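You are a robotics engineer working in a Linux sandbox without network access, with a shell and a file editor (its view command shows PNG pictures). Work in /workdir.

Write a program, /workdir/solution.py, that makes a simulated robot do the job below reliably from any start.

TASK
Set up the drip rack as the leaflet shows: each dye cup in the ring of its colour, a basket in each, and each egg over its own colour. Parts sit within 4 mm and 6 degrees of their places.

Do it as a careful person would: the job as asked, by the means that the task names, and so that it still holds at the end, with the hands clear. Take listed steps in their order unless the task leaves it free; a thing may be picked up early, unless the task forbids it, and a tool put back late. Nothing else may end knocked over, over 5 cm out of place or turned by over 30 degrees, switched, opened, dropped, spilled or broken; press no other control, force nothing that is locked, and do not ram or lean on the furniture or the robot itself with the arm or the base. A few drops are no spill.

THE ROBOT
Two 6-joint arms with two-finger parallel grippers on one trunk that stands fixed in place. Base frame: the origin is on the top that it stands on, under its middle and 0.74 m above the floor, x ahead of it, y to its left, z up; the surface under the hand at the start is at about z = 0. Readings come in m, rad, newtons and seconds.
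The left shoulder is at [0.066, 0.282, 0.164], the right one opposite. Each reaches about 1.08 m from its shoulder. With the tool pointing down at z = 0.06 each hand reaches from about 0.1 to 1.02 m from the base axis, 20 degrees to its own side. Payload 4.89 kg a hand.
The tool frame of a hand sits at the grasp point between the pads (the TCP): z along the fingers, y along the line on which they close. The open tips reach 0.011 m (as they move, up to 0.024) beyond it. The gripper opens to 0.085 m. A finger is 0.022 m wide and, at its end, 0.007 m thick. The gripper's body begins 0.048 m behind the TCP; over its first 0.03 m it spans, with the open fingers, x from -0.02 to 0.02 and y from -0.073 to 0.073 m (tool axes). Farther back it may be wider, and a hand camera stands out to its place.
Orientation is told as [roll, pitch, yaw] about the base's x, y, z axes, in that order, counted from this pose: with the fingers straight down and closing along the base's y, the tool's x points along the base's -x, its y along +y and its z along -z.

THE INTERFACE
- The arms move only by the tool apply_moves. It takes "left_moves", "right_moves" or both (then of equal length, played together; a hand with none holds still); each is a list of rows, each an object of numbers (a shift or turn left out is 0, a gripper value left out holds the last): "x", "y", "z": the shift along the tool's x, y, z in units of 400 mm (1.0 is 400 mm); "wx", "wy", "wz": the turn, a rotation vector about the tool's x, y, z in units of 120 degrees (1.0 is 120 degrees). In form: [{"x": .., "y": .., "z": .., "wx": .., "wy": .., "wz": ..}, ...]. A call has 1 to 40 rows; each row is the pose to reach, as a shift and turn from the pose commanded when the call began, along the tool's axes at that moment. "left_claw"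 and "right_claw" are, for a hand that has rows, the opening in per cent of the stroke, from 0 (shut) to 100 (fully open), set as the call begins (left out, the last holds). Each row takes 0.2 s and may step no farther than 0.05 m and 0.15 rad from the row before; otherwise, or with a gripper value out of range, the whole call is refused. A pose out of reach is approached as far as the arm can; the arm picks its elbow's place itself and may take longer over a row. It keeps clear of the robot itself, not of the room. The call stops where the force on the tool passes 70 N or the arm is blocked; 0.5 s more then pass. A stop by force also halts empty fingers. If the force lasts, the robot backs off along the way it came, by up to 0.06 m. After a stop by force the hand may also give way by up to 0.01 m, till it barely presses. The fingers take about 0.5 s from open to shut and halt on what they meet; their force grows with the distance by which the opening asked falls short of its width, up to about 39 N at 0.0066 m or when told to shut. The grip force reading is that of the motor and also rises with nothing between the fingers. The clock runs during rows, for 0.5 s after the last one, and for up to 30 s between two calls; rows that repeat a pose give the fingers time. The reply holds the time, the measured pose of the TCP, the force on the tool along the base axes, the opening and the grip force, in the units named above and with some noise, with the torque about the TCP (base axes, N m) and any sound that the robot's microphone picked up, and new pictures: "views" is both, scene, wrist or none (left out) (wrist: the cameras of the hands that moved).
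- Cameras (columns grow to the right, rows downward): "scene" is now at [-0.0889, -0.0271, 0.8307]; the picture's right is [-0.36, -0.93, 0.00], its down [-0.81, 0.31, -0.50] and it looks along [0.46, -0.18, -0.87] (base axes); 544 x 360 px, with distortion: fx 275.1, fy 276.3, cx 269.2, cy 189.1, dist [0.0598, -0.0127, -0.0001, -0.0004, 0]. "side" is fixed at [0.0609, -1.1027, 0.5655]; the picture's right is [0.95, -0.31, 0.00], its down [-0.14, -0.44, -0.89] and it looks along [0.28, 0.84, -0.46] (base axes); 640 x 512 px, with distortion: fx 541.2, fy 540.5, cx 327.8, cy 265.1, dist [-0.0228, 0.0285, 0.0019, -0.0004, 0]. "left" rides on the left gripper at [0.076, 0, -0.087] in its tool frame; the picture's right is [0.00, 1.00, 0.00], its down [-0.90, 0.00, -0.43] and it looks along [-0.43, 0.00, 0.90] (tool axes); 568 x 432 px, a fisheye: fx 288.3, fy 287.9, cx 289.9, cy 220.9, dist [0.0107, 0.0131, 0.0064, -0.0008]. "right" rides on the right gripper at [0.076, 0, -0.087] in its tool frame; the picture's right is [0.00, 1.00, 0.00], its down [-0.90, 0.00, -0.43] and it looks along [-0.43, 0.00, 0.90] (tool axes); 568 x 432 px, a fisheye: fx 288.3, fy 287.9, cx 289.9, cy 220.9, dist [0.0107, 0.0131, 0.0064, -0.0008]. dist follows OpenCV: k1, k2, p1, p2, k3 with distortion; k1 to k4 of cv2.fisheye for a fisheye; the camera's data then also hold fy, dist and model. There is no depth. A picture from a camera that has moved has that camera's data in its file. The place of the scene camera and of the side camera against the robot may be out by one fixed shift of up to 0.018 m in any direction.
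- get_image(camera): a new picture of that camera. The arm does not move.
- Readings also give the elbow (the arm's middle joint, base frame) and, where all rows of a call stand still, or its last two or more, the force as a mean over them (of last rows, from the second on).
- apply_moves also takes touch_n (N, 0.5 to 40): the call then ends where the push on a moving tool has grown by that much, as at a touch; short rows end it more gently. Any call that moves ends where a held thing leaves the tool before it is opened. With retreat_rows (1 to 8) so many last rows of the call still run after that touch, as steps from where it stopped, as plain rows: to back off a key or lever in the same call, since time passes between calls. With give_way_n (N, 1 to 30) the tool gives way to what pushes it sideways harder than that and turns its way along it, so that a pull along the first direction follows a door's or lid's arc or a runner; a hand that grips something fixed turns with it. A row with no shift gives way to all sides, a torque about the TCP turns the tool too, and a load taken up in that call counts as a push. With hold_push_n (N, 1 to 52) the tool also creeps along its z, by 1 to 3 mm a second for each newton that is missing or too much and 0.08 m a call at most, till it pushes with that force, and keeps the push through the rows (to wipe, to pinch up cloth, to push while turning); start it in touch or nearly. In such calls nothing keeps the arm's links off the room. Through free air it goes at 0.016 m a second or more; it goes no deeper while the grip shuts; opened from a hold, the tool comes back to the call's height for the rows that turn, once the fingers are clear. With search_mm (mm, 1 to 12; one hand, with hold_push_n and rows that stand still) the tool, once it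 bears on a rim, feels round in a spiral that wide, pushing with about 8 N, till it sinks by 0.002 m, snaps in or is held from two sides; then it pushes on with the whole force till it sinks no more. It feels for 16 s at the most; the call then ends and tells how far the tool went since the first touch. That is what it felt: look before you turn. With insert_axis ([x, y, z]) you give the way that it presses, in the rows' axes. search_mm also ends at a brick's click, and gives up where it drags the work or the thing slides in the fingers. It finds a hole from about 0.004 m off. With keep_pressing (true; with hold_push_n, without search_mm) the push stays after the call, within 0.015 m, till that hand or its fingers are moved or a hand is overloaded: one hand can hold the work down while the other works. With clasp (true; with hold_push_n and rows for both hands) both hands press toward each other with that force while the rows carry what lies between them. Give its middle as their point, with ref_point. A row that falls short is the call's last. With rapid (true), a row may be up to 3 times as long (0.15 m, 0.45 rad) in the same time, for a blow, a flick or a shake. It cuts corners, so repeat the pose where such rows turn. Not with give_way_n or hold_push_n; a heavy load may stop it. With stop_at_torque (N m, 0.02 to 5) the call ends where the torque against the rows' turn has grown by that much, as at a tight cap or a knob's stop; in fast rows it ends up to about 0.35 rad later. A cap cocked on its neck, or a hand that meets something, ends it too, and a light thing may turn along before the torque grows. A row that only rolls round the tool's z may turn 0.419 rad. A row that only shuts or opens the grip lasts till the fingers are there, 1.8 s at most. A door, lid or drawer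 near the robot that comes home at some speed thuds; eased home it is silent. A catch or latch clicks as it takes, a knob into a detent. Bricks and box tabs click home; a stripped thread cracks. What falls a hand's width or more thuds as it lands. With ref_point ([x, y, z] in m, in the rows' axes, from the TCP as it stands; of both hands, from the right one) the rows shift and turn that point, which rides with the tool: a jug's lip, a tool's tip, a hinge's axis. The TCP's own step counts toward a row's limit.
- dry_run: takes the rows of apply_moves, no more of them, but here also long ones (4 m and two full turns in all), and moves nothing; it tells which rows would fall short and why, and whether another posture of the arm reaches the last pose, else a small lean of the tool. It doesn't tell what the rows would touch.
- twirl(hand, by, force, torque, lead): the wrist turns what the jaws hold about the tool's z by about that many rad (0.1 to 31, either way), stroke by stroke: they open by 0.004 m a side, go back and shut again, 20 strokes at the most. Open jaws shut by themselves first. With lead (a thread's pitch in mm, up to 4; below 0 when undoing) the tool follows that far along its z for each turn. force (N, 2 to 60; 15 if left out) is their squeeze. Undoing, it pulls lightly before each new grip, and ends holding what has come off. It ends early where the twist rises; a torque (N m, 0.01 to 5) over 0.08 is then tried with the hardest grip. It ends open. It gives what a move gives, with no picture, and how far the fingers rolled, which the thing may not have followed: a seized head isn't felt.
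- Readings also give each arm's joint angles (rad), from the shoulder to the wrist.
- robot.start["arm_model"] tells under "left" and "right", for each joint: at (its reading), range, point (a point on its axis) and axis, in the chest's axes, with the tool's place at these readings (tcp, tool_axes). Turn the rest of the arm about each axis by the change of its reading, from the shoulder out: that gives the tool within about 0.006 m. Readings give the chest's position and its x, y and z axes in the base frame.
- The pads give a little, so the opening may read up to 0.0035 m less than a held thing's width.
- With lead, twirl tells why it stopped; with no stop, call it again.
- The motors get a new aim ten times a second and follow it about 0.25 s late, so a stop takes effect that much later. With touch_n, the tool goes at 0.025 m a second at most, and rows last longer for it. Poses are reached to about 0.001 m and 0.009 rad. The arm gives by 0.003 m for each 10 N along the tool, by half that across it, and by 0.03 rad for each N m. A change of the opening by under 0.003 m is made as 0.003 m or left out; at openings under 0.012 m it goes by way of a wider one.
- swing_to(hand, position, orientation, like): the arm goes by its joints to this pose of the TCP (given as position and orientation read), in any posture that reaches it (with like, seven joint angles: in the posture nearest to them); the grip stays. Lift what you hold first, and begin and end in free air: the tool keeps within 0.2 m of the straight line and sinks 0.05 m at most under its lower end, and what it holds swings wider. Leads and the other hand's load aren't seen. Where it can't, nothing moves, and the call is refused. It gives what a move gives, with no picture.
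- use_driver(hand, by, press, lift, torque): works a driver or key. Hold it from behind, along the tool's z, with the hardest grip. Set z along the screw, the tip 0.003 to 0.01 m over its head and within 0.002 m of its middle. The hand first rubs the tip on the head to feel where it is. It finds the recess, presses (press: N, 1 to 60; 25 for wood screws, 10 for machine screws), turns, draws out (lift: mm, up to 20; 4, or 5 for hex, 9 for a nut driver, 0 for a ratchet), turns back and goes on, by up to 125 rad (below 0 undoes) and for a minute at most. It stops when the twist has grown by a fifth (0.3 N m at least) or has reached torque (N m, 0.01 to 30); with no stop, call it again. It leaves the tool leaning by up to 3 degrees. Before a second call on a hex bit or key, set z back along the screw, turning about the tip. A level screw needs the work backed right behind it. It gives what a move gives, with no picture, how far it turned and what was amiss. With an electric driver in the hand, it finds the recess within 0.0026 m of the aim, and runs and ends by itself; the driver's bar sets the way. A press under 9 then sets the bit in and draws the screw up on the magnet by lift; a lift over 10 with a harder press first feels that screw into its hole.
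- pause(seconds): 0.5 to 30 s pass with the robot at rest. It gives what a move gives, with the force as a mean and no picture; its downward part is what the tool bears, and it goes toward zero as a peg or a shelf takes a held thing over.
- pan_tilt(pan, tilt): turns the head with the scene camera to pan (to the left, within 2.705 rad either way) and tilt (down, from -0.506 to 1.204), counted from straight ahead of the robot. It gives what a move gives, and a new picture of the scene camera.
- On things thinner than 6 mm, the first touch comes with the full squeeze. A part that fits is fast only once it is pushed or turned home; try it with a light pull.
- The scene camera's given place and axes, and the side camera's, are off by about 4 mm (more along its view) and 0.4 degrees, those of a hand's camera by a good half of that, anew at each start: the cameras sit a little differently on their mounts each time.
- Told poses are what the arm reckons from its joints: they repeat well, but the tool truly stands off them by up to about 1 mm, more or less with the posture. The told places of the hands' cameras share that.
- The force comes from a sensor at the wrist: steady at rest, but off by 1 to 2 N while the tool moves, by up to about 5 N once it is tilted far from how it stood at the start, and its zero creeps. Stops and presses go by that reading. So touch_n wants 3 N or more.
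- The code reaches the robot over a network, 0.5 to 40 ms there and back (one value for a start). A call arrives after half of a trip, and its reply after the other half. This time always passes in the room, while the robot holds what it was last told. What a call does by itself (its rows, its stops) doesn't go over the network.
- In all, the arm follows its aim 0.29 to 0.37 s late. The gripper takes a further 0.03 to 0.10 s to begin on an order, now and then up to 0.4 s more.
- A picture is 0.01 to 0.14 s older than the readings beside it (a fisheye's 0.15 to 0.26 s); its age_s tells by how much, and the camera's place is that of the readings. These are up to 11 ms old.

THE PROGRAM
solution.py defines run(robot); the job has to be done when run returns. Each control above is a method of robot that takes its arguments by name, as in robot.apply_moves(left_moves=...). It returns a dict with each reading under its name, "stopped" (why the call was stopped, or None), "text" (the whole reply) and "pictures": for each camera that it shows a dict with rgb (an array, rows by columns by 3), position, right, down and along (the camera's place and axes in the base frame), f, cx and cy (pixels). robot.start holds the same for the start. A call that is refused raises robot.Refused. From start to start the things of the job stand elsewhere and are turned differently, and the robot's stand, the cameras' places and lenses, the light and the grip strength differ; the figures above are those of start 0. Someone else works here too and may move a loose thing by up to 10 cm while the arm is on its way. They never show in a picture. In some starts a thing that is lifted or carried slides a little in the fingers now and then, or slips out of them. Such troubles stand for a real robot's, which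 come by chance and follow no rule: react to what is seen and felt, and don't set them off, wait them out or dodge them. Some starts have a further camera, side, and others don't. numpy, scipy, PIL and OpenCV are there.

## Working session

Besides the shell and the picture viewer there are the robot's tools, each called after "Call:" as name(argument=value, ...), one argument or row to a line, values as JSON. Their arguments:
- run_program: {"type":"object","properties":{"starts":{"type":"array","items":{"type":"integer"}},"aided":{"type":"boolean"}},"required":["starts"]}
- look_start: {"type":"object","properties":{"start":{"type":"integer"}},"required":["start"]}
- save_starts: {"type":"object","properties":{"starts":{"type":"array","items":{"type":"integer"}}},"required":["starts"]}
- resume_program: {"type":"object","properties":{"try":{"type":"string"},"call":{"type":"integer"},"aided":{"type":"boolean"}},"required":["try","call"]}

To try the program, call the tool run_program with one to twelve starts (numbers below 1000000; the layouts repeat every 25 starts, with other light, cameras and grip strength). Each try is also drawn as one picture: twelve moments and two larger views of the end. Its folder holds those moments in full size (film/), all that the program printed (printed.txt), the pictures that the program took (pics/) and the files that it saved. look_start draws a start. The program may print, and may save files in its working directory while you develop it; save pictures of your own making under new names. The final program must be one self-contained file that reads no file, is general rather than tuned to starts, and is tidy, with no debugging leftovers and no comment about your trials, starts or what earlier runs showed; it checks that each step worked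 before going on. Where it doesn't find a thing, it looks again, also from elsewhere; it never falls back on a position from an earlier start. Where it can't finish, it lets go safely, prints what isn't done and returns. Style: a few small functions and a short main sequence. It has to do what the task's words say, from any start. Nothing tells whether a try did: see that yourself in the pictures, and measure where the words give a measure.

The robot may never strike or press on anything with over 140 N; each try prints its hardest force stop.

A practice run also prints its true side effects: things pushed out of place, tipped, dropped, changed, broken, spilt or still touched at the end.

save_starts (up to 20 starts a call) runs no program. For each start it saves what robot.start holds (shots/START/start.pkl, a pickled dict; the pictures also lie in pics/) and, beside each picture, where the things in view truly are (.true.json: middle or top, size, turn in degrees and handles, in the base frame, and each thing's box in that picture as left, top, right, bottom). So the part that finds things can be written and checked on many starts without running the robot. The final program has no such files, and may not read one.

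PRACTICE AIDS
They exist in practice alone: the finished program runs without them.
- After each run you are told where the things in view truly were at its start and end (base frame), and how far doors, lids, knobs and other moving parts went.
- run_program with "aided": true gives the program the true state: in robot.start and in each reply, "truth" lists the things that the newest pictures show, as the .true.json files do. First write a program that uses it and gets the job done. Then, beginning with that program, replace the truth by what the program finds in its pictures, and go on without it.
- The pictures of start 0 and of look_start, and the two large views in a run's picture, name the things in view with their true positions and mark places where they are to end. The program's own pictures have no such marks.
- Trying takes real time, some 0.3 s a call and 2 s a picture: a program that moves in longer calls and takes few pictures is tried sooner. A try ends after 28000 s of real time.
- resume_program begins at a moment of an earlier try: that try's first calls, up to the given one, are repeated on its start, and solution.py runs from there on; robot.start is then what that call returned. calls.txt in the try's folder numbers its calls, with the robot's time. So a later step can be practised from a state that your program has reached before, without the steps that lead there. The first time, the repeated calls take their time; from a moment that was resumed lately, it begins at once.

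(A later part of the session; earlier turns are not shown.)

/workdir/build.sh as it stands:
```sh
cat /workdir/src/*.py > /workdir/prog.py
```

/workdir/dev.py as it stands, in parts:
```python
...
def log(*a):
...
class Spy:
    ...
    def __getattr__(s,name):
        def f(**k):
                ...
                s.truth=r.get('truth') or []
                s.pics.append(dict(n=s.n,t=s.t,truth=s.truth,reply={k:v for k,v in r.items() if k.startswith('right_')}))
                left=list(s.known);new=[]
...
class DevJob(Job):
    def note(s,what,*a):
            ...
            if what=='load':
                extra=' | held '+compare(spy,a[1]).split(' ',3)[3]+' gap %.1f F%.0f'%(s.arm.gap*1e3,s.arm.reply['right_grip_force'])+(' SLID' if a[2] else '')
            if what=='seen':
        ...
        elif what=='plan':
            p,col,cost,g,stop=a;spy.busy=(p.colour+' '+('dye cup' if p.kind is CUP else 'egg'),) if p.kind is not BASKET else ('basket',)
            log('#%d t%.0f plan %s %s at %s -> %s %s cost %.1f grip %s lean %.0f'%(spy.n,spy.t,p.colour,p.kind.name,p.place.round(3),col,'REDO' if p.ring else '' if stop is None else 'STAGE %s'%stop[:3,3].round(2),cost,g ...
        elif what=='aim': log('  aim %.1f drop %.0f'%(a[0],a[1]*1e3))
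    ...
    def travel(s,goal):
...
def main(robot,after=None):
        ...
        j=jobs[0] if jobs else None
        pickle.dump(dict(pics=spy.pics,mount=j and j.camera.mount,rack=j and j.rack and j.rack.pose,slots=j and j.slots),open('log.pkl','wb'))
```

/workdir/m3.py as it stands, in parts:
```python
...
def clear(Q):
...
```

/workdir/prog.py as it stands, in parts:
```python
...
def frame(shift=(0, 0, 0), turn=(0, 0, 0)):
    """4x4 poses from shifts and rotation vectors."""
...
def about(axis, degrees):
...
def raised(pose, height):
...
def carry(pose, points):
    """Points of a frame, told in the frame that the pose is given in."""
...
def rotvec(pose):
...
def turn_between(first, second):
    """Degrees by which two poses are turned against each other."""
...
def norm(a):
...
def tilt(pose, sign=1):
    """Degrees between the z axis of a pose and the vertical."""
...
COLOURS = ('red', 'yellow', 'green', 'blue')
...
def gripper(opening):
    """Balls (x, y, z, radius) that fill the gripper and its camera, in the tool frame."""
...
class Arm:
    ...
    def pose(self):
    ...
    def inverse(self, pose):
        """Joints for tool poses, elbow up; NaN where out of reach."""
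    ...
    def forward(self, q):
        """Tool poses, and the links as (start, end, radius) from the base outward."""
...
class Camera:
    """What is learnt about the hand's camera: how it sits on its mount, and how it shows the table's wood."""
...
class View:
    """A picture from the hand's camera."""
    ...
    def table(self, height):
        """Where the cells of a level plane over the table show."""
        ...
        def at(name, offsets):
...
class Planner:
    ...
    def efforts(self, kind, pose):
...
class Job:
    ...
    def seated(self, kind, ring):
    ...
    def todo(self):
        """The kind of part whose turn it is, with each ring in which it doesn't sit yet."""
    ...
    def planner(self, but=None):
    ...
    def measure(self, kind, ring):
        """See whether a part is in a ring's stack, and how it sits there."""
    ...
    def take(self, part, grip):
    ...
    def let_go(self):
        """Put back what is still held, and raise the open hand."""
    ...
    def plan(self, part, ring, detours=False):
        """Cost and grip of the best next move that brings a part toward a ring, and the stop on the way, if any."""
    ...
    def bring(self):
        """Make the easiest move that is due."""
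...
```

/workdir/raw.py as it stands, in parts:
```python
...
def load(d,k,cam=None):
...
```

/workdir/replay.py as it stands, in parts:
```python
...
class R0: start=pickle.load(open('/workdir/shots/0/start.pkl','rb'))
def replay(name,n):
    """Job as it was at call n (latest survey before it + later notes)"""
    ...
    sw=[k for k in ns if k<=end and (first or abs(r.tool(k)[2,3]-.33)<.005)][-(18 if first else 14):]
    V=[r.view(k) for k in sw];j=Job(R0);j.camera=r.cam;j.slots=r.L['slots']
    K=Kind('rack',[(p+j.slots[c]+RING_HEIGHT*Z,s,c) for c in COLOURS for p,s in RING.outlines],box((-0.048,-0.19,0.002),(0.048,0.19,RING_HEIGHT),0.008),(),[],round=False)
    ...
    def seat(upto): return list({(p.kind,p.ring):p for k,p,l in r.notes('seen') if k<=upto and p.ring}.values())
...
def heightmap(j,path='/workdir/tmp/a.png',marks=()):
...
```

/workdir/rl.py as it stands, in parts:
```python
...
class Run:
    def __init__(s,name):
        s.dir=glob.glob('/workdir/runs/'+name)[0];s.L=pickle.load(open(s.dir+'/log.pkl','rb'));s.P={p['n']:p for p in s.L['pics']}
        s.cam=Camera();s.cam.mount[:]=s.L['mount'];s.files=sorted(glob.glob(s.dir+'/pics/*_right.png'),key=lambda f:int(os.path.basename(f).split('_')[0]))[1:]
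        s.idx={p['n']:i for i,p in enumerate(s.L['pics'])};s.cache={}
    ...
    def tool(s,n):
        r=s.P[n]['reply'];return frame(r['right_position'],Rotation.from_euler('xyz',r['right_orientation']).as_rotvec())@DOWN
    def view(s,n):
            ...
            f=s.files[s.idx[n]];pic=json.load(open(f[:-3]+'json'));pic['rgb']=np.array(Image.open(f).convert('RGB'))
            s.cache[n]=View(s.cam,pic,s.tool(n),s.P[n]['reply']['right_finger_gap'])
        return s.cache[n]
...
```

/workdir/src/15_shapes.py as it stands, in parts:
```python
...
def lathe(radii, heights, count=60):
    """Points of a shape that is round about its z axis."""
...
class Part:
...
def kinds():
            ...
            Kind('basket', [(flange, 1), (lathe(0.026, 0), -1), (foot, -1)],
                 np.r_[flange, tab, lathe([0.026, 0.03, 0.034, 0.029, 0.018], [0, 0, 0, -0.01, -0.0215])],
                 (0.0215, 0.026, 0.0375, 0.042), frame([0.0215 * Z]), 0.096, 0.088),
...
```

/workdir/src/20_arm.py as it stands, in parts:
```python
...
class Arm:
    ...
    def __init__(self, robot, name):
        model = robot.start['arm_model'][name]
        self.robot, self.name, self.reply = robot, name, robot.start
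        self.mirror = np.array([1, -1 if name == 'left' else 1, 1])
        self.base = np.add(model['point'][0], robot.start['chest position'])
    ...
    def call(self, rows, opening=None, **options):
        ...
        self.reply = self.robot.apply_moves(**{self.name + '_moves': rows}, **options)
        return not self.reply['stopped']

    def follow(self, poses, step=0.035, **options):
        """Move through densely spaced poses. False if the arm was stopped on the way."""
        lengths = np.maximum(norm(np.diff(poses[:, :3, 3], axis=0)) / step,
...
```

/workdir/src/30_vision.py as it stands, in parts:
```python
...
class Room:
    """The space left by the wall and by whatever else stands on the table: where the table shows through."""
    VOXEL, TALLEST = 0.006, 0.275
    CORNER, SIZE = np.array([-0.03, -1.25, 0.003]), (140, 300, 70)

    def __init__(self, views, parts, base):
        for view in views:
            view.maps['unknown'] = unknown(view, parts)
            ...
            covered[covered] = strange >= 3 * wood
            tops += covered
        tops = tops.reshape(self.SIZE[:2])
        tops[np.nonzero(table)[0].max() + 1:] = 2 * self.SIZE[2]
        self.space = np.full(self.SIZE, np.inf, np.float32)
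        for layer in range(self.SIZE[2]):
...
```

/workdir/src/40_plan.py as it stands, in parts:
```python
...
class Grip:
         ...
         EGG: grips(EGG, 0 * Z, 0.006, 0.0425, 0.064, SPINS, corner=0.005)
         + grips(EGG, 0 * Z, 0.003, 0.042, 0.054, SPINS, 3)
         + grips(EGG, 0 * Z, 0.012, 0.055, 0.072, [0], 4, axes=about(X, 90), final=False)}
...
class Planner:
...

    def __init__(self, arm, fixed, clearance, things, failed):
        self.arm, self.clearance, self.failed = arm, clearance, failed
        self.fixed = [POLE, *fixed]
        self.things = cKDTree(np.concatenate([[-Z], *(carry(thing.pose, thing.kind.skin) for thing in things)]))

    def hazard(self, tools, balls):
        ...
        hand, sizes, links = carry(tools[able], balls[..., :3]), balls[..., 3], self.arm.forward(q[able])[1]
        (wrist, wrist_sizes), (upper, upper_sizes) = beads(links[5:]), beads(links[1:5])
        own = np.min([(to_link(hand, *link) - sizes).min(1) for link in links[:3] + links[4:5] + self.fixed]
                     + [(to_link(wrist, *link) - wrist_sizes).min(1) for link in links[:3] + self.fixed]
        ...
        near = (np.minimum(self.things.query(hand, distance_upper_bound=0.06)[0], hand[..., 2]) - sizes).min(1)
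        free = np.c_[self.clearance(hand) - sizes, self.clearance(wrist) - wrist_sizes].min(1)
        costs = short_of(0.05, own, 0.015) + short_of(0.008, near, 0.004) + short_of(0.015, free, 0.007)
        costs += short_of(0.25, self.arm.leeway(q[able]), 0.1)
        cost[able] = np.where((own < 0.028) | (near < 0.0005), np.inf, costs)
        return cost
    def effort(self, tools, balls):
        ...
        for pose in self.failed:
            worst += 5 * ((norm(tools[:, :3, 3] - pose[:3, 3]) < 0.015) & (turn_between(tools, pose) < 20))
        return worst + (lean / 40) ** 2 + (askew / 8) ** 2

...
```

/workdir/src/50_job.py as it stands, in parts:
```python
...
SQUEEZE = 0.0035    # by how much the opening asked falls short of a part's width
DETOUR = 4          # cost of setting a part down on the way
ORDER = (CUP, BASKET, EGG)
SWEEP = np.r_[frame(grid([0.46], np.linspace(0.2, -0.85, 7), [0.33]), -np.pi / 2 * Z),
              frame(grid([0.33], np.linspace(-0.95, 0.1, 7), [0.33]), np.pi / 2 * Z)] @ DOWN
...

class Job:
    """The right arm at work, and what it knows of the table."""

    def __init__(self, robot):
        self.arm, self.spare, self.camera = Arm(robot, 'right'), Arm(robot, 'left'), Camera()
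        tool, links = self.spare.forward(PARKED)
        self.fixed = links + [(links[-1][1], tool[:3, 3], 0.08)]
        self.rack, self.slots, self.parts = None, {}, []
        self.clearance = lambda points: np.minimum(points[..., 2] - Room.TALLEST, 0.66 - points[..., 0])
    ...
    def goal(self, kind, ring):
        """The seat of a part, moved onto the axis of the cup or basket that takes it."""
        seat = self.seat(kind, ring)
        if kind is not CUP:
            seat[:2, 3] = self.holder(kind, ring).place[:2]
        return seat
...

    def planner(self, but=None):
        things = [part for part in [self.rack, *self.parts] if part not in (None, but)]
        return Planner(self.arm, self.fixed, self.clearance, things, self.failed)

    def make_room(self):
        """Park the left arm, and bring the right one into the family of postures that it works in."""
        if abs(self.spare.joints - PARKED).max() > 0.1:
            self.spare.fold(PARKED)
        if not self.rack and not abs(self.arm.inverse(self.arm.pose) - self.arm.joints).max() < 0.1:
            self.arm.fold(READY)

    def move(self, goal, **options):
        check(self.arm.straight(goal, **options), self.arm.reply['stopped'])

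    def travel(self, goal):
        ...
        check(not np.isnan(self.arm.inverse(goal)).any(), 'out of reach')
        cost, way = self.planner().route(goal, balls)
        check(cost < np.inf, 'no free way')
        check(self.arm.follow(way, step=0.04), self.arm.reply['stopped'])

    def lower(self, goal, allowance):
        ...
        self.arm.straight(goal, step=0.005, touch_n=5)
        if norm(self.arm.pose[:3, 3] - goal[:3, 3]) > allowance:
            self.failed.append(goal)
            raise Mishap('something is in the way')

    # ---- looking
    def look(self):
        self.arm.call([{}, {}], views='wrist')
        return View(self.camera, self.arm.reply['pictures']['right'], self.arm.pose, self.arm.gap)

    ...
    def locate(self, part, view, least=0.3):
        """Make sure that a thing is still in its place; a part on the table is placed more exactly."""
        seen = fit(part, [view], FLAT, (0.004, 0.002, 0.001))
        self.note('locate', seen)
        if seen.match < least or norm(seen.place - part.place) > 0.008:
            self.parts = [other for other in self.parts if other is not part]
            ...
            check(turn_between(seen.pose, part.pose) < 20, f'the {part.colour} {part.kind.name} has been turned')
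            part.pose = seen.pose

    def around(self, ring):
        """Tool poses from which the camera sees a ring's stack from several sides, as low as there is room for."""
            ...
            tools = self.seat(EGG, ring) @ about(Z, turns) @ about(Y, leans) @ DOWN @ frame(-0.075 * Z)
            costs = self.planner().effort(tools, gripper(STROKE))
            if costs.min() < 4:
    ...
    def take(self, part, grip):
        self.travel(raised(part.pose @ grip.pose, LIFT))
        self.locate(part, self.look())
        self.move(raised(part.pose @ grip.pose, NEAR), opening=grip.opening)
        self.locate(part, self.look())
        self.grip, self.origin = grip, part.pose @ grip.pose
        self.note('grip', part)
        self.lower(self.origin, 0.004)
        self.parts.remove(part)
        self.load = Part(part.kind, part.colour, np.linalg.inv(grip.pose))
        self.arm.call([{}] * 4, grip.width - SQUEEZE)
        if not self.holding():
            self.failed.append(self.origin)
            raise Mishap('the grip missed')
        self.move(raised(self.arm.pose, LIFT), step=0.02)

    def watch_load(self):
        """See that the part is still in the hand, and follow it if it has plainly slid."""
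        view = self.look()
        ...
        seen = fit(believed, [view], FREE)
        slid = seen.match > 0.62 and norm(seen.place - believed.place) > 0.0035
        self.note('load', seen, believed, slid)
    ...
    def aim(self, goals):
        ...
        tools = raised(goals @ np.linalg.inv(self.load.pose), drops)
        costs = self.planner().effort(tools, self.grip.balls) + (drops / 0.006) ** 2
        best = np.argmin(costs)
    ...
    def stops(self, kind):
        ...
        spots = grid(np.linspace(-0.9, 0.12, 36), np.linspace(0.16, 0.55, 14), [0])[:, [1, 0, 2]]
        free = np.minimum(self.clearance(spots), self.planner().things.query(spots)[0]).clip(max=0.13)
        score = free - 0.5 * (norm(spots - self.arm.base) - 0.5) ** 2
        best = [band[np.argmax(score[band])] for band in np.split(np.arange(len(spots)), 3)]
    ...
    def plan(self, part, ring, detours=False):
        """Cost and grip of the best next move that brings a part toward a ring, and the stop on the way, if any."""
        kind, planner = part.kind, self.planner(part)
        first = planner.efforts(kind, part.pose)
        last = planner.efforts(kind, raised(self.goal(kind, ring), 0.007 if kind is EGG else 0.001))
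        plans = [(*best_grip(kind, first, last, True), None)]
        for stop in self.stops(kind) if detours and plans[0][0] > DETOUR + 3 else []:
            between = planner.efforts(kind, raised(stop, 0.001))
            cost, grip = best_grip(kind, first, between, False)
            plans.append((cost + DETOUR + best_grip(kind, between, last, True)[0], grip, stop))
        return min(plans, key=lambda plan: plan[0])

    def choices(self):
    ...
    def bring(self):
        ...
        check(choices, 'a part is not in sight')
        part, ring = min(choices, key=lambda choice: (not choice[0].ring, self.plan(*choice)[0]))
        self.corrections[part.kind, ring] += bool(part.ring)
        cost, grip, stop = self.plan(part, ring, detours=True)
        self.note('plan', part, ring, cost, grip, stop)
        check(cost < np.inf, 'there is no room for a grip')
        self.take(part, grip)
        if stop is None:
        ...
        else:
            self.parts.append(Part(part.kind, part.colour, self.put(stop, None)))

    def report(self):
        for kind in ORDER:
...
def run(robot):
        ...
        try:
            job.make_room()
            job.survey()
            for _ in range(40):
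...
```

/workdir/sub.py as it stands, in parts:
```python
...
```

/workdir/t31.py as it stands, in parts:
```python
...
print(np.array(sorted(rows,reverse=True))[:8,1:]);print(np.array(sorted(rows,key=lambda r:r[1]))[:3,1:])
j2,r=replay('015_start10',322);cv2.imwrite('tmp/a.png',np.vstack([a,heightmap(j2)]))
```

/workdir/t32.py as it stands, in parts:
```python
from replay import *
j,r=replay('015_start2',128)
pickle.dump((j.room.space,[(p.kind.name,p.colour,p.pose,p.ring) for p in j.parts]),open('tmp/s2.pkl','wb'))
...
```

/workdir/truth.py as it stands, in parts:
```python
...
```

```bash
cd /workdir
python - <<'E'
from sub import sub
sub('src/30_vision.py',
('''    """The space left by the wall and by whatever else stands on the table: where the table shows through."""
    VOXEL, TALLEST = 0.006, 0.275
''','''    """The space left by the wall and by whatever else stands on the table: where the table shows through.

    What hides the table from all sides counts as `LOW`, and near the wall as one of the leaflets that lean there.
    """
    VOXEL, LOW, TALLEST = 0.006, 0.15, 0.275
'''),
('''        tops = tops.reshape(self.SIZE[:2])
        tops[np.nonzero(table)[0].max() + 1:] = 2 * self.SIZE[2]
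''','''        to_wall = self.VOXEL * (np.nonzero(table)[0].max() + 1 - np.arange(self.SIZE[0]))[:, None]
        ceiling = np.maximum(self.TALLEST - 1.9 * (to_wall - 0.1), self.LOW) / self.VOXEL
        tops = np.where(to_wall > 0, np.minimum(tops.reshape(self.SIZE[:2]), ceiling), 2 * self.SIZE[2])
'''))
sub('src/40_plan.py',
('''        (wrist, wrist_sizes), (upper, upper_sizes) = beads(links[5:]), beads(links[1:5])
''','''        (wrist, wrist_sizes), (upper, upper_sizes), (lower, lower_sizes) = beads(links[5:]), beads(links[1:5]), beads(links[4:])
'''),
('''self.clearance(wrist) - wrist_sizes].min(1)''','''self.clearance(lower) - lower_sizes - 0.01].min(1)'''),
('(near < 0.0005)','(near < 0.001)'),
('''grips(EGG, 0 * Z, 0.003, 0.042, 0.054, SPINS, 3)''','''grips(EGG, 0 * Z, 0.002, 0.042, 0.054, SPINS, 3)'''),
('''            worst += 5 * ((norm(tools[:, :3, 3] - pose[:3, 3]) < 0.015) & (turn_between(tools, pose) < 20))
''','''            close = (norm(tools[:, :3, 3] - pose[:3, 3]) < 0.015) & (norm(tools[:, :3, 2] - pose[:3, 2]) < 0.2)
            worst += close * np.where(turn_between(tools, pose) < 20, 6, 2)
'''))
sub('src/15_shapes.py',
('''np.r_[flange, tab, lathe([0.026, 0.03, 0.034, 0.029, 0.018], [0, 0, 0, -0.01, -0.0215])],''',
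 '''np.r_[flange, tab, lathe(np.linspace(0.026, 0.0375, 9), 0, 120), lathe([0.029, 0.018], [-0.01, -0.0215])],'''))
E
sh build.sh; cat > t33.py <<'E'
from replay import *
import sys
from truth import truth
def leafpts(i):
    T=truth(i)+truth(i+25) if i<15 else truth(i)
    t=min((t for t in T if t['name']=='leaflet'),key=lambda t:abs(t['centre'][1]+.25))
    P=np.array([[-.0965+.139*s,y,.265*s] for s in np.linspace(0,1,60) for y in np.linspace(-.21,.21,80)])
    return carry(frame((*t['centre'][:2],0),np.radians(t['yaw']+90)*Z),P)
for name,n,i in (('015_start2',128,2),('015_start9',40,9),('015_start12',40,12),('015_start1',40,1)):
    j,r=replay(name,n);Lf=leafpts(i)
    for p in [p for p in j.parts if p.place[0]>.48]:
      for shift in (0,)+((np.array([.012,.008,0]),np.array([0,-.03,0]),np.array([.03,0,0])) if i==2 and p.kind is CUP else ()):
        old=p.pose;p.pose=frame(shift*np.ones(3))@old
        if p.kind is BASKET and not j.seated(CUP,'red'): j.parts.append(Part(CUP,'red',j.seat(CUP,'red'),ring='red'))
        c,g,stop=j.plan(p,p.colour if p.kind is CUP else 'red',True);t=p.pose@g.pose
        L=j.arm.forward(j.arm.inverse(t))[1]
        print(name,p.kind.name,p.place.round(3),'cost %.1f'%c,g.group,'toward %.0f'%np.degrees(np.arctan2(-t[1,2],-t[0,2])),'stage' if stop is not None else '','true clearance links',[round(to_link(Lf,*l).min()*1e3) for l in L[4:]],'hand %.0f'%(1e3*(cKDTree(Lf).query(carry(t,g.balls[:,:3]))[0]-g.balls[:,3]).min()))
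        p.pose=old
    if i==2: heightmap(j)
E
python t33.py
```

```text
015_start2 cup [0.639 0.183 0.037] cost 16.2 (0.0675, -45, 0) toward 165  true clearance links [37, 19, 124, 71] hand 30
015_start2 cup [0.651 0.191 0.037] cost 19.0 (0.0675, -45, 0) toward 135  true clearance links [31, 9, 147, 119] hand 67
015_start2 cup [0.639 0.153 0.037] cost 14.4 (0.0675, -45, 0) toward 150  true clearance links [36, 18, 123, 63] hand 14
015_start2 cup [0.669 0.183 0.037] cost 20.8 (0.0675, -60, 0) toward 135  true clearance links [35, 18, 152, 128] hand 73
015_start2 basket [ 0.585 -0.426  0.022] cost 1.1 (0.074, 0, 345) toward 26  true clearance links [229, 111, 69, 60] hand 24Traceback (most recent call last):
  File "/workdir/t33.py", line 10, in <module>
    j,r=replay(name,n);Lf=leafpts(i)
        ~~~~~~^^^^^^^^
  File "/workdir/replay.py", line 7, in replay
    end=max(int(m) for m in re.findall(r'^#(\d+) survey',L,re.M) if int(m)<=n);first=end==int(re.findall(r'^#(\d+) survey',L,re.M)[0])
ValueError: max() iterable argument is empty
```

```bash
cd /workdir && cat > t34.py <<'E'
from replay import *
from truth import truth
def leafpts(i):
    T=truth(i)+truth(i+25) if i<15 else truth(i)
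    t=min((t for t in T if t['name']=='leaflet'),key=lambda t:abs(t['centre'][1]+.25));print(t['centre'],t['yaw'])
    P=np.array([[-.0965+.139*s,y,.265*s] for s in np.linspace(0,1,60) for y in np.linspace(-.21,.21,80)])
    return carry(frame((*t['centre'][:2],0),np.radians(t['yaw']+90)*Z),P)
j,r=replay('015_start2',128)
p=[p for p in j.parts if p.kind is CUP and p.colour=='blue'][0]
np.set_printoptions(suppress=True,linewidth=150,precision=1)
for i in (2,16,9):
  Lf=leafpts(i);c=max((t for t in truth(i) if 'dye cup' in t['name']),key=lambda t:t['centre'][0]);print(c['centre'])
  p.pose=frame(c['centre'])
  pl=j.planner(p);G=GRIPS[CUP];T=p.pose@np.array([g.pose for g in G]);E=pl.efforts(CUP,p.pose);rows=[]
  for g,t,e in zip(G,T,E):
    q=j.arm.inverse(t)
    if np.isnan(q[0]) or tilt(t,-1)>70: continue
    L=j.arm.forward(q)[1];hand=carry(t,g.balls[:,:3])
    cl=[to_link(Lf,*l).min()*1e3 for l in L[4:]]+[1e3*(cKDTree(Lf).query(hand)[0]-g.balls[:,3]).min(),1e3*(.717-hand[:,0]-g.balls[:,3]).min()]
    top=max([h for h in (0,.02,.05,.08,.1,.15) if not np.isnan(j.arm.inverse(raised(t,h))[0])])
    rows.append((min(cl),e,g.group[1],np.degrees(np.arctan2(-t[1,2],-t[0,2])),top*100,*cl))
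  rows=np.array(rows);print(rows[np.argsort(-rows[:,0])[:9]])
E
python t34.py
```

```text
[0.595, -0.111, 0.133] -88.0
[0.638, 0.182, 0.038]
[[  31.9   20.4  -60.   135.    15.    53.4   31.9  169.   126.5   59.2   34.1]
 [  31.9    inf   60.   135.    15.    53.4   31.9  169.   126.5   59.2   34.1]
 [  19.9   14.2   45.   165.    15.    38.    19.9  124.2   70.5   28.5   50. ]
 [  19.9   14.2  -45.   165.    15.    38.    19.9  124.2   70.5   28.5   50. ]
 [  18.8   32.1  -45.  -180.    15.    36.8   18.8  106.6   47.4   24.9   59.6]
 [  18.8   32.1   45.   180.    15.    36.8   18.8  106.6   47.4   24.9   59.6]
 [  18.8    inf   45.   120.     5.    36.1   18.8  155.4  125.4   69.8   28.5]
 [  18.8    inf  -45.   120.     5.    36.1   18.8  155.4  125.4   69.8   28.5]
 [  15.5   14.5  -45.   150.    15.    34.4   15.5  138.8   91.6   40.9   41.5]]
[0.594, -0.118, 0.133] -89.0
[0.645, 0.193, 0.038]
[[ 27.1  19.2 -60.  135.   15.   62.1  44.3 179.2 143.7  76.7  27.1]
 [ 27.1   inf  60.  135.   15.   62.1  44.3 179.2 143.7  76.7  27.1]
 [ 20.4  13.   45.  135.   15.   42.6  20.4 158.4 127.5  71.8  26.7]
 [ 20.4  12.9 -45.  135.   15.   42.6  20.4 158.4 127.5  71.8  26.7]
 [ 19.   37.1  60.  150.   15.   41.   19.  155.8 120.3  62.2  34.8]
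 [ 19.   37.1 -60.  150.   15.   41.   19.  155.8 120.3  62.2  34.8]
 [ 14.9  20.7  45.  165.   15.   33.2  14.9 128.8  86.3  45.7  43. ]
 [ 14.9  20.7 -45.  165.   15.   33.2  14.9 128.8  86.3  45.7  43. ]
 [ 13.4  21.   45.  150.   15.   34.1  13.4 145.3 108.3  58.7  34.5]]
[0.592, -0.13, 0.133] -86.0
[0.618, 0.148, 0.038]
[[ 44.4   inf  60.  120.   10.   55.7  44.4 177.7 131.5  59.2  49.2]
 [ 44.4   inf -60.  120.   10.   55.7  44.4 177.7 131.5  59.2  49.2]
 [ 28.1  21.9 -60.  135.   15.   50.3  28.1 166.2 113.9  44.1  54.1]
 [ 28.1   inf  60.  135.   15.   50.3  28.1 166.2 113.9  44.1  54.1]
 [ 25.9  15.1 -45.  150.   15.   43.9  25.9 138.5  80.   25.9  61.5]
 [ 25.9  15.1  45.  150.   15.   43.9  25.9 138.5  80.   25.9  61.5]
 [ 20.4  34.3 -60.  150.   15.   40.5  20.4 149.1  92.9  29.5  61.8]
 [ 20.4  34.3  60.  150.   15.   40.5  20.4 149.1  92.9  29.5  61.8]
 [ 19.8   inf -45.  105.    2.   23.9  19.8 148.5 121.6  66.2  34.9]]
```

```bash
cd /workdir && python - <<'E'
from sub import sub
sub('src/30_vision.py',
('''    What hides the table from all sides counts as `LOW`, and near the wall as one of the leaflets that lean there.
''','''    Pictures from above can't tell how tall a thing is: what stands by the wall is taken for a leaflet that leans
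    back from its foot, the rest as `LOW` at most.
'''),
('''        ceiling = np.maximum(self.TALLEST - 1.9 * (to_wall - 0.1), self.LOW) / self.VOXEL
        tops = np.where(to_wall > 0, np.minimum(tops.reshape(self.SIZE[:2]), ceiling), 2 * self.SIZE[2])
''','''        from_foot = ndimage.maximum_filter1d(((tops > 0) & (to_wall < 0.245)).cumsum(0), 9)
        tops = np.minimum(tops, np.where(to_wall < 0.245, 1.9 * from_foot, self.LOW / self.VOXEL))
        tops = np.where(to_wall > 0, tops, 2 * self.SIZE[2])
'''),
('''            tops += covered
''','''            tops += covered
        tops = tops.reshape(self.SIZE[:2])
'''))
E
sh build.sh; sed -i "s/('015_start9',40,9),('015_start12',40,12),('015_start1',40,1)/('015_start9',60,9),('015_start12',60,12),('015_start1',60,1)/" t33.py; python t33.py
```

```text
015_start2 cup [0.639 0.183 0.037] cost 15.4 (0.0675, 45, 0) toward 165  true clearance links [37, 19, 124, 71] hand 30
015_start2 cup [0.651 0.191 0.037] cost 18.6 (0.0675, -60, 0) toward 135  true clearance links [51, 33, 168, 135] hand 72
015_start2 cup [0.639 0.153 0.037] cost 16.5 (0.0675, -15, 0) toward 105  true clearance links [12, 2, 54, 48] hand 39
015_start2 cup [0.669 0.183 0.037] cost 12.8 (0.0675, -60, 0) toward 135  true clearance links [35, 18, 152, 128] hand 73
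015_start2 basket [ 0.585 -0.426  0.022] cost 1.1 (0.074, 0, 345) toward 26  true clearance links [229, 111, 69, 60] hand 24
015_start9 cup [0.616 0.148 0.037] cost 7.0 (0.0675, -15, 0) toward 75  true clearance links [24, 12, 58, 62] hand 64
015_start9 basket [ 0.61  -0.435  0.021] cost 3.1 (0.074, 15, 0) toward 147  true clearance links [206, 107, 52, 31] hand 33
015_start12 cup [0.589 0.224 0.037] cost 0.3 (0.0675, -15, 0) toward 165  true clearance links [59, 41, 117, 73] hand 24
015_start12 basket [ 0.5   -0.388  0.022] cost 1.1 (0.074, 0, 75) toward 50  true clearance links [284, 184, 118, 89] hand 71Traceback (most recent call last):
  File "/workdir/t33.py", line 10, in <module>
    j,r=replay(name,n);Lf=leafpts(i)
        ~~~~~~^^^^^^^^
  File "/workdir/replay.py", line 7, in replay
    end=max(int(m) for m in re.findall(r'^#(\d+) survey',L,re.M) if int(m)<=n);first=end==int(re.findall(r'^#(\d+) survey',L,re.M)[0])
ValueError: max() iterable argument is empty
```

View /workdir/tmp/a.png

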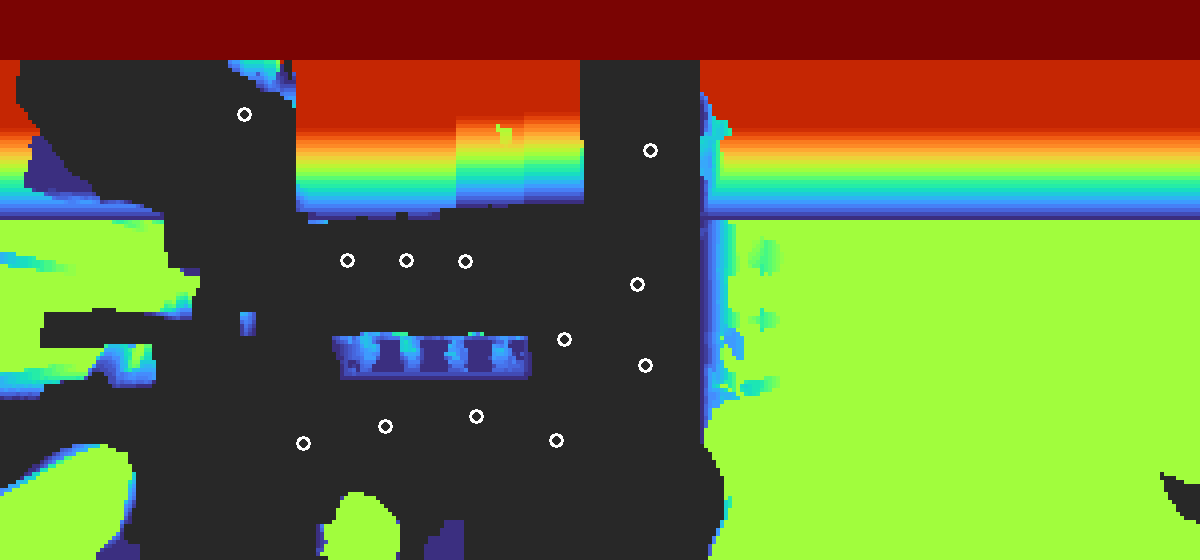

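```bash
cd /workdir && python - <<'E'
from prog import *
import glob,pickle
for f in sorted(glob.glob('runs/01[1-5]*/log.pkl')):
    try: m=pickle.load(open(f,'rb'))['mount']
    except Exception as e: continue
    if m is None: continue
    e=[carry(m,np.array([[0,0.02,d]]))[0]-[0,0.02,d] for d in (.16,.27)]
    print(f[5:17],(m[:3,3]*1e3).round(1),np.degrees(rotvec(m)).round(2),[round(norm(x[:2])*1e3,1) for x in e])
E
```

```text
011_start1/l [ 0.1  2.9 -2.8] [0.07 0.17 0.32] [np.float64(2.8), np.float64(2.7)]
011_start2/l [-2.   0.3  1. ] [-0.22  0.39  0.02] [np.float64(1.3), np.float64(1.4)]
011_start3/l [0.3 3.  3.7] [-0.   -0.27  0.05] [np.float64(3.1), np.float64(3.2)]
011_start4/l [ 1.2 -0.2 -2.6] [ 0.13 -0.05 -0.26] [np.float64(1.3), np.float64(1.3)]
011_start5/l [-1. -3.  1.] [-0.14  0.18 -0.04] [np.float64(2.7), np.float64(2.4)]
011_start6/l [ 1.6  1.9 -1.9] [ 0.31  0.15 -0.25] [np.float64(2.3), np.float64(2.4)]
011_start7/l [0.4 1.  1.8] [-0.17  0.18 -0.22] [np.float64(1.7), np.float64(2.2)]
011_start8/l [ 1.  -1.5  1. ] [-0.    0.05 -0.11] [np.float64(1.9), np.float64(2.0)]
015_start1/l [ 0.7  2.6 -2.7] [0.04 0.08 0.27] [np.float64(2.6), np.float64(2.6)]
015_start10/ [1.8 0.3 0.1] [-0.14 -0.01  0.02] [np.float64(1.9), np.float64(2.0)]
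015_start12/ [0.1 0.3 6. ] [-0.04 -0.04 -0.08] [np.float64(0.5), np.float64(0.5)]
015_start14/ [ 0.2 -1.4 -3.2] [-0.1   0.25 -0.09] [np.float64(1.5), np.float64(1.7)]
015_start2/l [-1.9  0.2  1. ] [-0.23  0.39 -0.01] [np.float64(1.2), np.float64(1.3)]
015_start9/l [ 0.5  0.6 -0.7] [0.17 0.37 0.11] [np.float64(1.5), np.float64(2.2)]
```

```bash
cd /workdir && python - <<'E'
from sub import sub
sub('src/20_arm.py',
('''        self.robot, self.name, self.reply = robot, name, robot.start
''','''        self.robot, self.name, self.reply, self.camera = robot, name, robot.start, Camera()
'''),
('''        return not self.reply['stopped']
''','''        return not self.reply['stopped'] and 'leant' not in self.reply['text']
'''),
('''False if the arm was stopped on the way."""''','''False if the arm met something on the way."""'''))
sub('src/40_plan.py',
('''    def __init__(self, arm, fixed, clearance, things, failed):
        self.arm, self.clearance, self.failed = arm, clearance, failed
        self.fixed = [POLE, *fixed]
''','''    def __init__(self, arm, parked, clearance, things, failed):
        self.arm, self.clearance, self.failed = arm, clearance, failed
        tool, links = parked.forward(PARKED)
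        self.fixed = [POLE, *links, (links[-1][1], tool[:3, 3], 0.08)]
'''),
('lower_sizes - 0.01]','lower_sizes - 0.015]'),
('''(norm(tools[:, :3, 3] - pose[:3, 3]) < 0.015)''','''(norm(tools[:, :2, 3] - pose[:2, 3]) < 0.015)'''))
sub('src/50_job.py',
('''DETOUR = 4          # cost of setting a part down on the way
''','''DETOUR = 4          # cost of setting a part down on the way
HANDOVER = 2        # further cost if the left arm brings it there
'''),
('''class Job:
    """The right arm at work, and what it knows of the table."""

    def __init__(self, robot):
        self.arm, self.spare, self.camera = Arm(robot, 'right'), Arm(robot, 'left'), Camera()
        tool, links = self.spare.forward(PARKED)
        self.fixed = links + [(links[-1][1], tool[:3, 3], 0.08)]
''','''def stance(part):
    """The frame in which grips are laid on a part. An egg that leans a little in its basket is taken from above."""
    return frame(part.place) if part.kind is EGG and part.ring and tilt(part.pose) < 30 else part.pose


class Job:
    """The work, and what is known of the table. The left arm only fetches what the right one can't get at."""

    def __init__(self, robot):
        self.right, self.left = Arm(robot, 'right'), Arm(robot, 'left')
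        self.arm = self.right   # the one at work; the other is parked
'''),
('''        """The seat of a part, moved onto the axis of the cup or basket that takes it."""''',
 '''        """The seat of a part, moved half way toward the axis of the cup or basket that takes it."""'''),
('''            seat[:2, 3] = self.holder(kind, ring).place[:2]''','''            seat[:2, 3] = (seat[:2, 3] + self.holder(kind, ring).place[:2]) / 2'''),
('''    def planner(self, but=None):
        things = [part for part in [self.rack, *self.parts] if part not in (None, but)]
        return Planner(self.arm, self.fixed, self.clearance, things, self.failed)

    def make_room(self):
        """Park the left arm, and bring the right one into the family of postures that it works in."""
        if abs(self.spare.joints - PARKED).max() > 0.1:
            self.spare.fold(PARKED)
        if not self.rack and not abs(self.arm.inverse(self.arm.pose) - self.arm.joints).max() < 0.1:
            self.arm.fold(READY)

    def move(self, goal, **options):
        check(self.arm.straight(goal, **options), self.arm.reply['stopped'])
''','''    def other(self, arm):
        return self.left if arm is self.right else self.right

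    def planner(self, arm, but=None):
        things = [part for part in [self.rack, *self.parts] if part not in (None, but)]
        return Planner(arm, self.other(arm), self.clearance, things, self.failed)

    def use(self, arm):
        """Park the other arm, and bring this one into the family of postures that it works in."""
        if abs(self.other(arm).joints - PARKED).max() > 0.1:
            self.other(arm).fold(PARKED)
        self.arm = arm
        if not abs(arm.inverse(arm.pose) - arm.joints).max() < 0.1:
            arm.fold(READY)

    def expect(self, fine, tool, trouble='something is in the way'):
        """Check a step; a tool pose at which it failed is shunned from then on."""
        if not fine:
            self.failed.append(tool)
            raise Mishap(trouble)

    def move(self, goal, **options):
        self.expect(self.arm.straight(goal, **options), goal)
'''),
('''        cost, way = self.planner().route(goal, balls)
        check(cost < np.inf, 'no free way')
        check(self.arm.follow(way, step=0.04), self.arm.reply['stopped'])
''','''        cost, way = self.planner(self.arm).route(goal, balls)
        self.expect(cost < np.inf and self.arm.follow(way, step=0.04), goal)
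'''),
('''        if norm(self.arm.pose[:3, 3] - goal[:3, 3]) > allowance:
            self.failed.append(goal)
            raise Mishap('something is in the way')
''','''        self.expect(norm(self.arm.pose[:3, 3] - goal[:3, 3]) < allowance, goal)
'''),
('''View(self.camera, self.arm.reply['pictures']['right'], self.arm.pose, self.arm.gap)''','''View(self.arm.camera, self.arm.reply['pictures'][self.arm.name], self.arm.pose, self.arm.gap)'''),
('''a part on the table is placed more exactly."""''','''the calibrated camera places a loose part more exactly."""'''),
('''norm(seen.place - part.place) > 0.008:''','''norm(seen.place - part.place) > 0.01:'''),
('''            part.pose = seen.pose

''','''            part.pose = seen.pose if self.arm is self.right else part.pose

'''),
('''costs = self.planner().effort(tools, gripper(STROKE))''','''costs = self.planner(self.arm).effort(tools, gripper(STROKE))'''),
('''        self.travel(raised(part.pose @ grip.pose, LIFT))
        self.locate(part, self.look())
        self.move(raised(part.pose @ grip.pose, NEAR), opening=grip.opening)
        self.locate(part, self.look())
        self.grip, self.origin = grip, part.pose @ grip.pose
''','''        self.travel(raised(stance(part) @ grip.pose, LIFT))
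        self.locate(part, self.look())
        self.move(raised(stance(part) @ grip.pose, NEAR), opening=grip.opening)
        self.locate(part, self.look())
        self.grip, self.origin = grip, stance(part) @ grip.pose
'''),
('''np.linalg.inv(grip.pose))
''','''np.linalg.inv(self.origin) @ part.pose)
'''),
('''        if not self.holding():
            self.failed.append(self.origin)
            raise Mishap('the grip missed')
''','''        self.expect(self.holding(), self.origin, 'the grip missed')
'''),
('''and follow it if it has plainly slid."""''','''and follow it if it has plainly slid, or if it is an egg, which rolls."""'''),
('''slid = seen.match > 0.62 and norm(seen.place - believed.place) > 0.0035''','''slid = seen.match > 0.62 and (seen.kind is EGG or norm(seen.place - believed.place) > 0.0035)'''),
('''costs = self.planner().effort(tools, self.grip.balls)''','''costs = self.planner(self.arm).effort(tools, self.grip.balls)'''),
('''self.planner().things.query(spots)[0]).clip(max=0.13)
        score = free - 0.5 * (norm(spots - self.arm.base) - 0.5) ** 2''','''self.planner(self.right).things.query(spots)[0]).clip(max=0.13)
        score = free - 0.5 * (norm(spots - self.right.base) - 0.5) ** 2'''),
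('''        """Cost and grip of the best next move that brings a part toward a ring, and the stop on the way, if any."""
        kind, planner = part.kind, self.planner(part)
        first = planner.efforts(kind, part.pose)
        last = planner.efforts(kind, raised(self.goal(kind, ring), 0.007 if kind is EGG else 0.001))
        plans = [(*best_grip(kind, first, last, True), None)]
        for stop in self.stops(kind) if detours and plans[0][0] > DETOUR + 3 else []:
            between = planner.efforts(kind, raised(stop, 0.001))
            cost, grip = best_grip(kind, first, between, False)
            plans.append((cost + DETOUR + best_grip(kind, between, last, True)[0], grip, stop))
        return min(plans, key=lambda plan: plan[0])
''','''        """Cost, grip and arm of the best next move that brings a part toward a ring, and the stop on the way, if any."""
        kind, right, left = part.kind, self.planner(self.right, part), self.planner(self.left, part)
        first = right.efforts(kind, stance(part))
        last = right.efforts(kind, raised(self.goal(kind, ring), 0.007 if kind is EGG else 0.001))
        plans = [(*best_grip(kind, first, last, True), self.right, None)]
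        if detours and plans[0][0] > DETOUR + 3:
            fetch = left.efforts(kind, stance(part)) + HANDOVER
            for stop in self.stops(kind):
                between = right.efforts(kind, raised(stop, 0.001))
                rest = DETOUR + best_grip(kind, between, last, True)[0]
                plans.append((*best_grip(kind, first + rest, between, False), self.right, stop))
                if min(fetch) < min(first):
                    plans.append((*best_grip(kind, fetch + rest, left.efforts(kind, raised(stop, 0.001)), False), self.left, stop))
        return min(plans, key=lambda plan: plan[0])
'''),
('''        part, ring = min(choices, key=lambda choice: (not choice[0].ring, self.plan(*choice)[0]))
        self.corrections[part.kind, ring] += bool(part.ring)
        cost, grip, stop = self.plan(part, ring, detours=True)
        self.note('plan', part, ring, cost, grip, stop)
        check(cost < np.inf, 'there is no room for a grip')
''','''        for part, ring in sorted(choices, key=lambda choice: (not choice[0].ring, self.plan(*choice)[0])):
            cost, grip, arm, stop = self.plan(part, ring, detours=True)
            self.corrections[part.kind, ring] += bool(part.ring)
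            if cost < np.inf:
                break
        self.note('plan', part, ring, cost, grip, stop, arm)
        check(cost < np.inf, 'there is no room for a grip')
        self.use(arm)
'''),
('''            self.parts.append(Part(part.kind, part.colour, self.put(stop, None)))
''','''            self.parts.append(Part(part.kind, part.colour, self.put(stop, None)))
            self.use(self.right)
'''),
('''            job.make_room()
''','''            job.use(job.right)
'''))
sub('dev.py',
("p,col,cost,g,stop=a;","p,col,cost,g,stop,arm=a;"),
("'STAGE %s'%stop[:3,3].round(2)","'STAGE %s %s'%(stop[:3,3].round(2),arm.name)"),
("tilt(p.pose@g.pose,-1)","tilt(stance(p)@g.pose,-1)"),
("s.arm.reply['right_grip_force'])+(' SLID' if a[2] else '')","s.arm.reply[s.arm.name+'_grip_force'])+(' SLID' if a[2] and norm(a[0].place-a[1].place)>.0035 else '')"),
("j.camera.mount","j.right.camera.mount"),
("reply={k:v for k,v in r.items() if k.startswith('right_')})","reply={k:v for k,v in r.items() if k.startswith(('right_','left_'))},hand=list(r['pictures'])[0])"))
sub('rl.py',
("glob.glob(s.dir+'/pics/*_right.png')","[f for f in glob.glob(s.dir+'/pics/*.png') if f.endswith(('_right.png','_left.png')) and not os.path.basename(f).startswith('000_')]"),
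("split('_')[0]))[1:]","split('_')[0]))"),
("r=s.P[n]['reply'];return frame(r['right_position'],Rotation.from_euler('xyz',r['right_orientation'])","r=s.P[n]['reply'];h=s.P[n].get('hand','right');return frame(r[h+'_position'],Rotation.from_euler('xyz',r[h+'_orientation'])"),
("View(s.cam,pic,s.tool(n),s.P[n]['reply']['right_finger_gap'])","View(s.cam if (h:=s.P[n].get('hand','right'))=='right' else Camera(),pic,s.tool(n),s.P[n]['reply'][h+'_finger_gap'])"))
sub('replay.py',("j.camera=r.cam","j.right.camera=r.cam"))
sub('t33.py',("c,g,stop=j.plan","t0=time.time();c,g,arm,stop=j.plan"),("j.arm.forward(j.arm.inverse(t))","arm.forward(arm.inverse(t))"),("'stage' if stop is not None else ''","(stop[:2,3].round(2),arm.name,round(time.time()-t0)) if stop is not None else ''"),("import sys","import sys,time"),(",('015_start1',60,1)",""))
E
sh build.sh; python t33.py
```

```text
015_start2 cup [0.639 0.183 0.037] cost 6.1 (0.0675, 0, 0) toward 82 (array([0.25, 0.12]), 'left', 9) true clearance links [206, 93, 47, 38] hand 36
015_start2 cup [0.651 0.191 0.037] cost 6.3 (0.0675, -15, 0) toward 165 (array([0.25, 0.12]), 'left', 8) true clearance links [237, 126, 71, 57] hand 48
015_start2 cup [0.639 0.153 0.037] cost 7.2 (0.0675, -15, 0) toward 120 (array([0.25, 0.12]), 'left', 8) true clearance links [233, 119, 67, 42] hand 25
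015_start2 cup [0.669 0.183 0.037] cost 6.4 (0.0675, -15, 0) toward 150 (array([0.25, 0.12]), 'left', 8) true clearance links [236, 116, 72, 61] hand 53
015_start2 basket [ 0.585 -0.426  0.022] cost 1.4 (0.074, 0, 75) toward 26  true clearance links [229, 111, 69, 60] hand 40
015_start9 cup [0.616 0.148 0.037] cost 6.6 (0.0675, -15, 0) toward 120 (array([0.31, 0.12]), 'left', 8) true clearance links [250, 137, 81, 55] hand 37
015_start9 basket [ 0.61  -0.435  0.021] cost 5.0 (0.074, 15, 0) toward 147  true clearance links [206, 107, 52, 31] hand 33
015_start12 cup [0.589 0.224 0.037] cost 0.3 (0.0675, -15, 0) toward 165  true clearance links [59, 41, 117, 73] hand 24
015_start12 basket [ 0.5   -0.388  0.022] cost 1.1 (0.074, 0, 75) toward 50  true clearance links [284, 184, 118, 89] hand 71
```

```bash
cd /workdir && cat > exp1.py <<'E'
"""practice only: tilt seated eggs on purpose and let the job correct them"""
from dev import *
import dev
def after(j,spy):
    rng=np.random.default_rng(int(abs(j.rack.place[1])*1e4))
    for k,ring in enumerate(COLOURS+COLOURS[:2]):
        try:
            log('#%d t0 plan INDUCE'%spy.n);spy.busy=('egg',)
            part=j.seated(EGG,ring);c,g,arm,stop=j.plan(part,ring);j.take(part,g)
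            a=rng.uniform(0,360);tip=about(Z,a)@about(Y,[8,12,16,10,20,14][k])@about(Z,-a)
            j.load.pose=j.load.pose
            j.put(j.goal(EGG,ring)@tip,j.holder(EGG,ring));j.measure(EGG,ring)
            for _ in range(4):
                if j.todo(): j.bring()
            j.corrections.clear()
        except Mishap as e:
            log('MISHAP',e);j.let_go();return
E
cat > solution.py <<'E'
import sys
sys.path.insert(0,'/workdir')
import dev,exp1
def run(robot):
    dev.main(robot,exp1.after)
E
python -c "import exp1"
```

```text
(no output)
```

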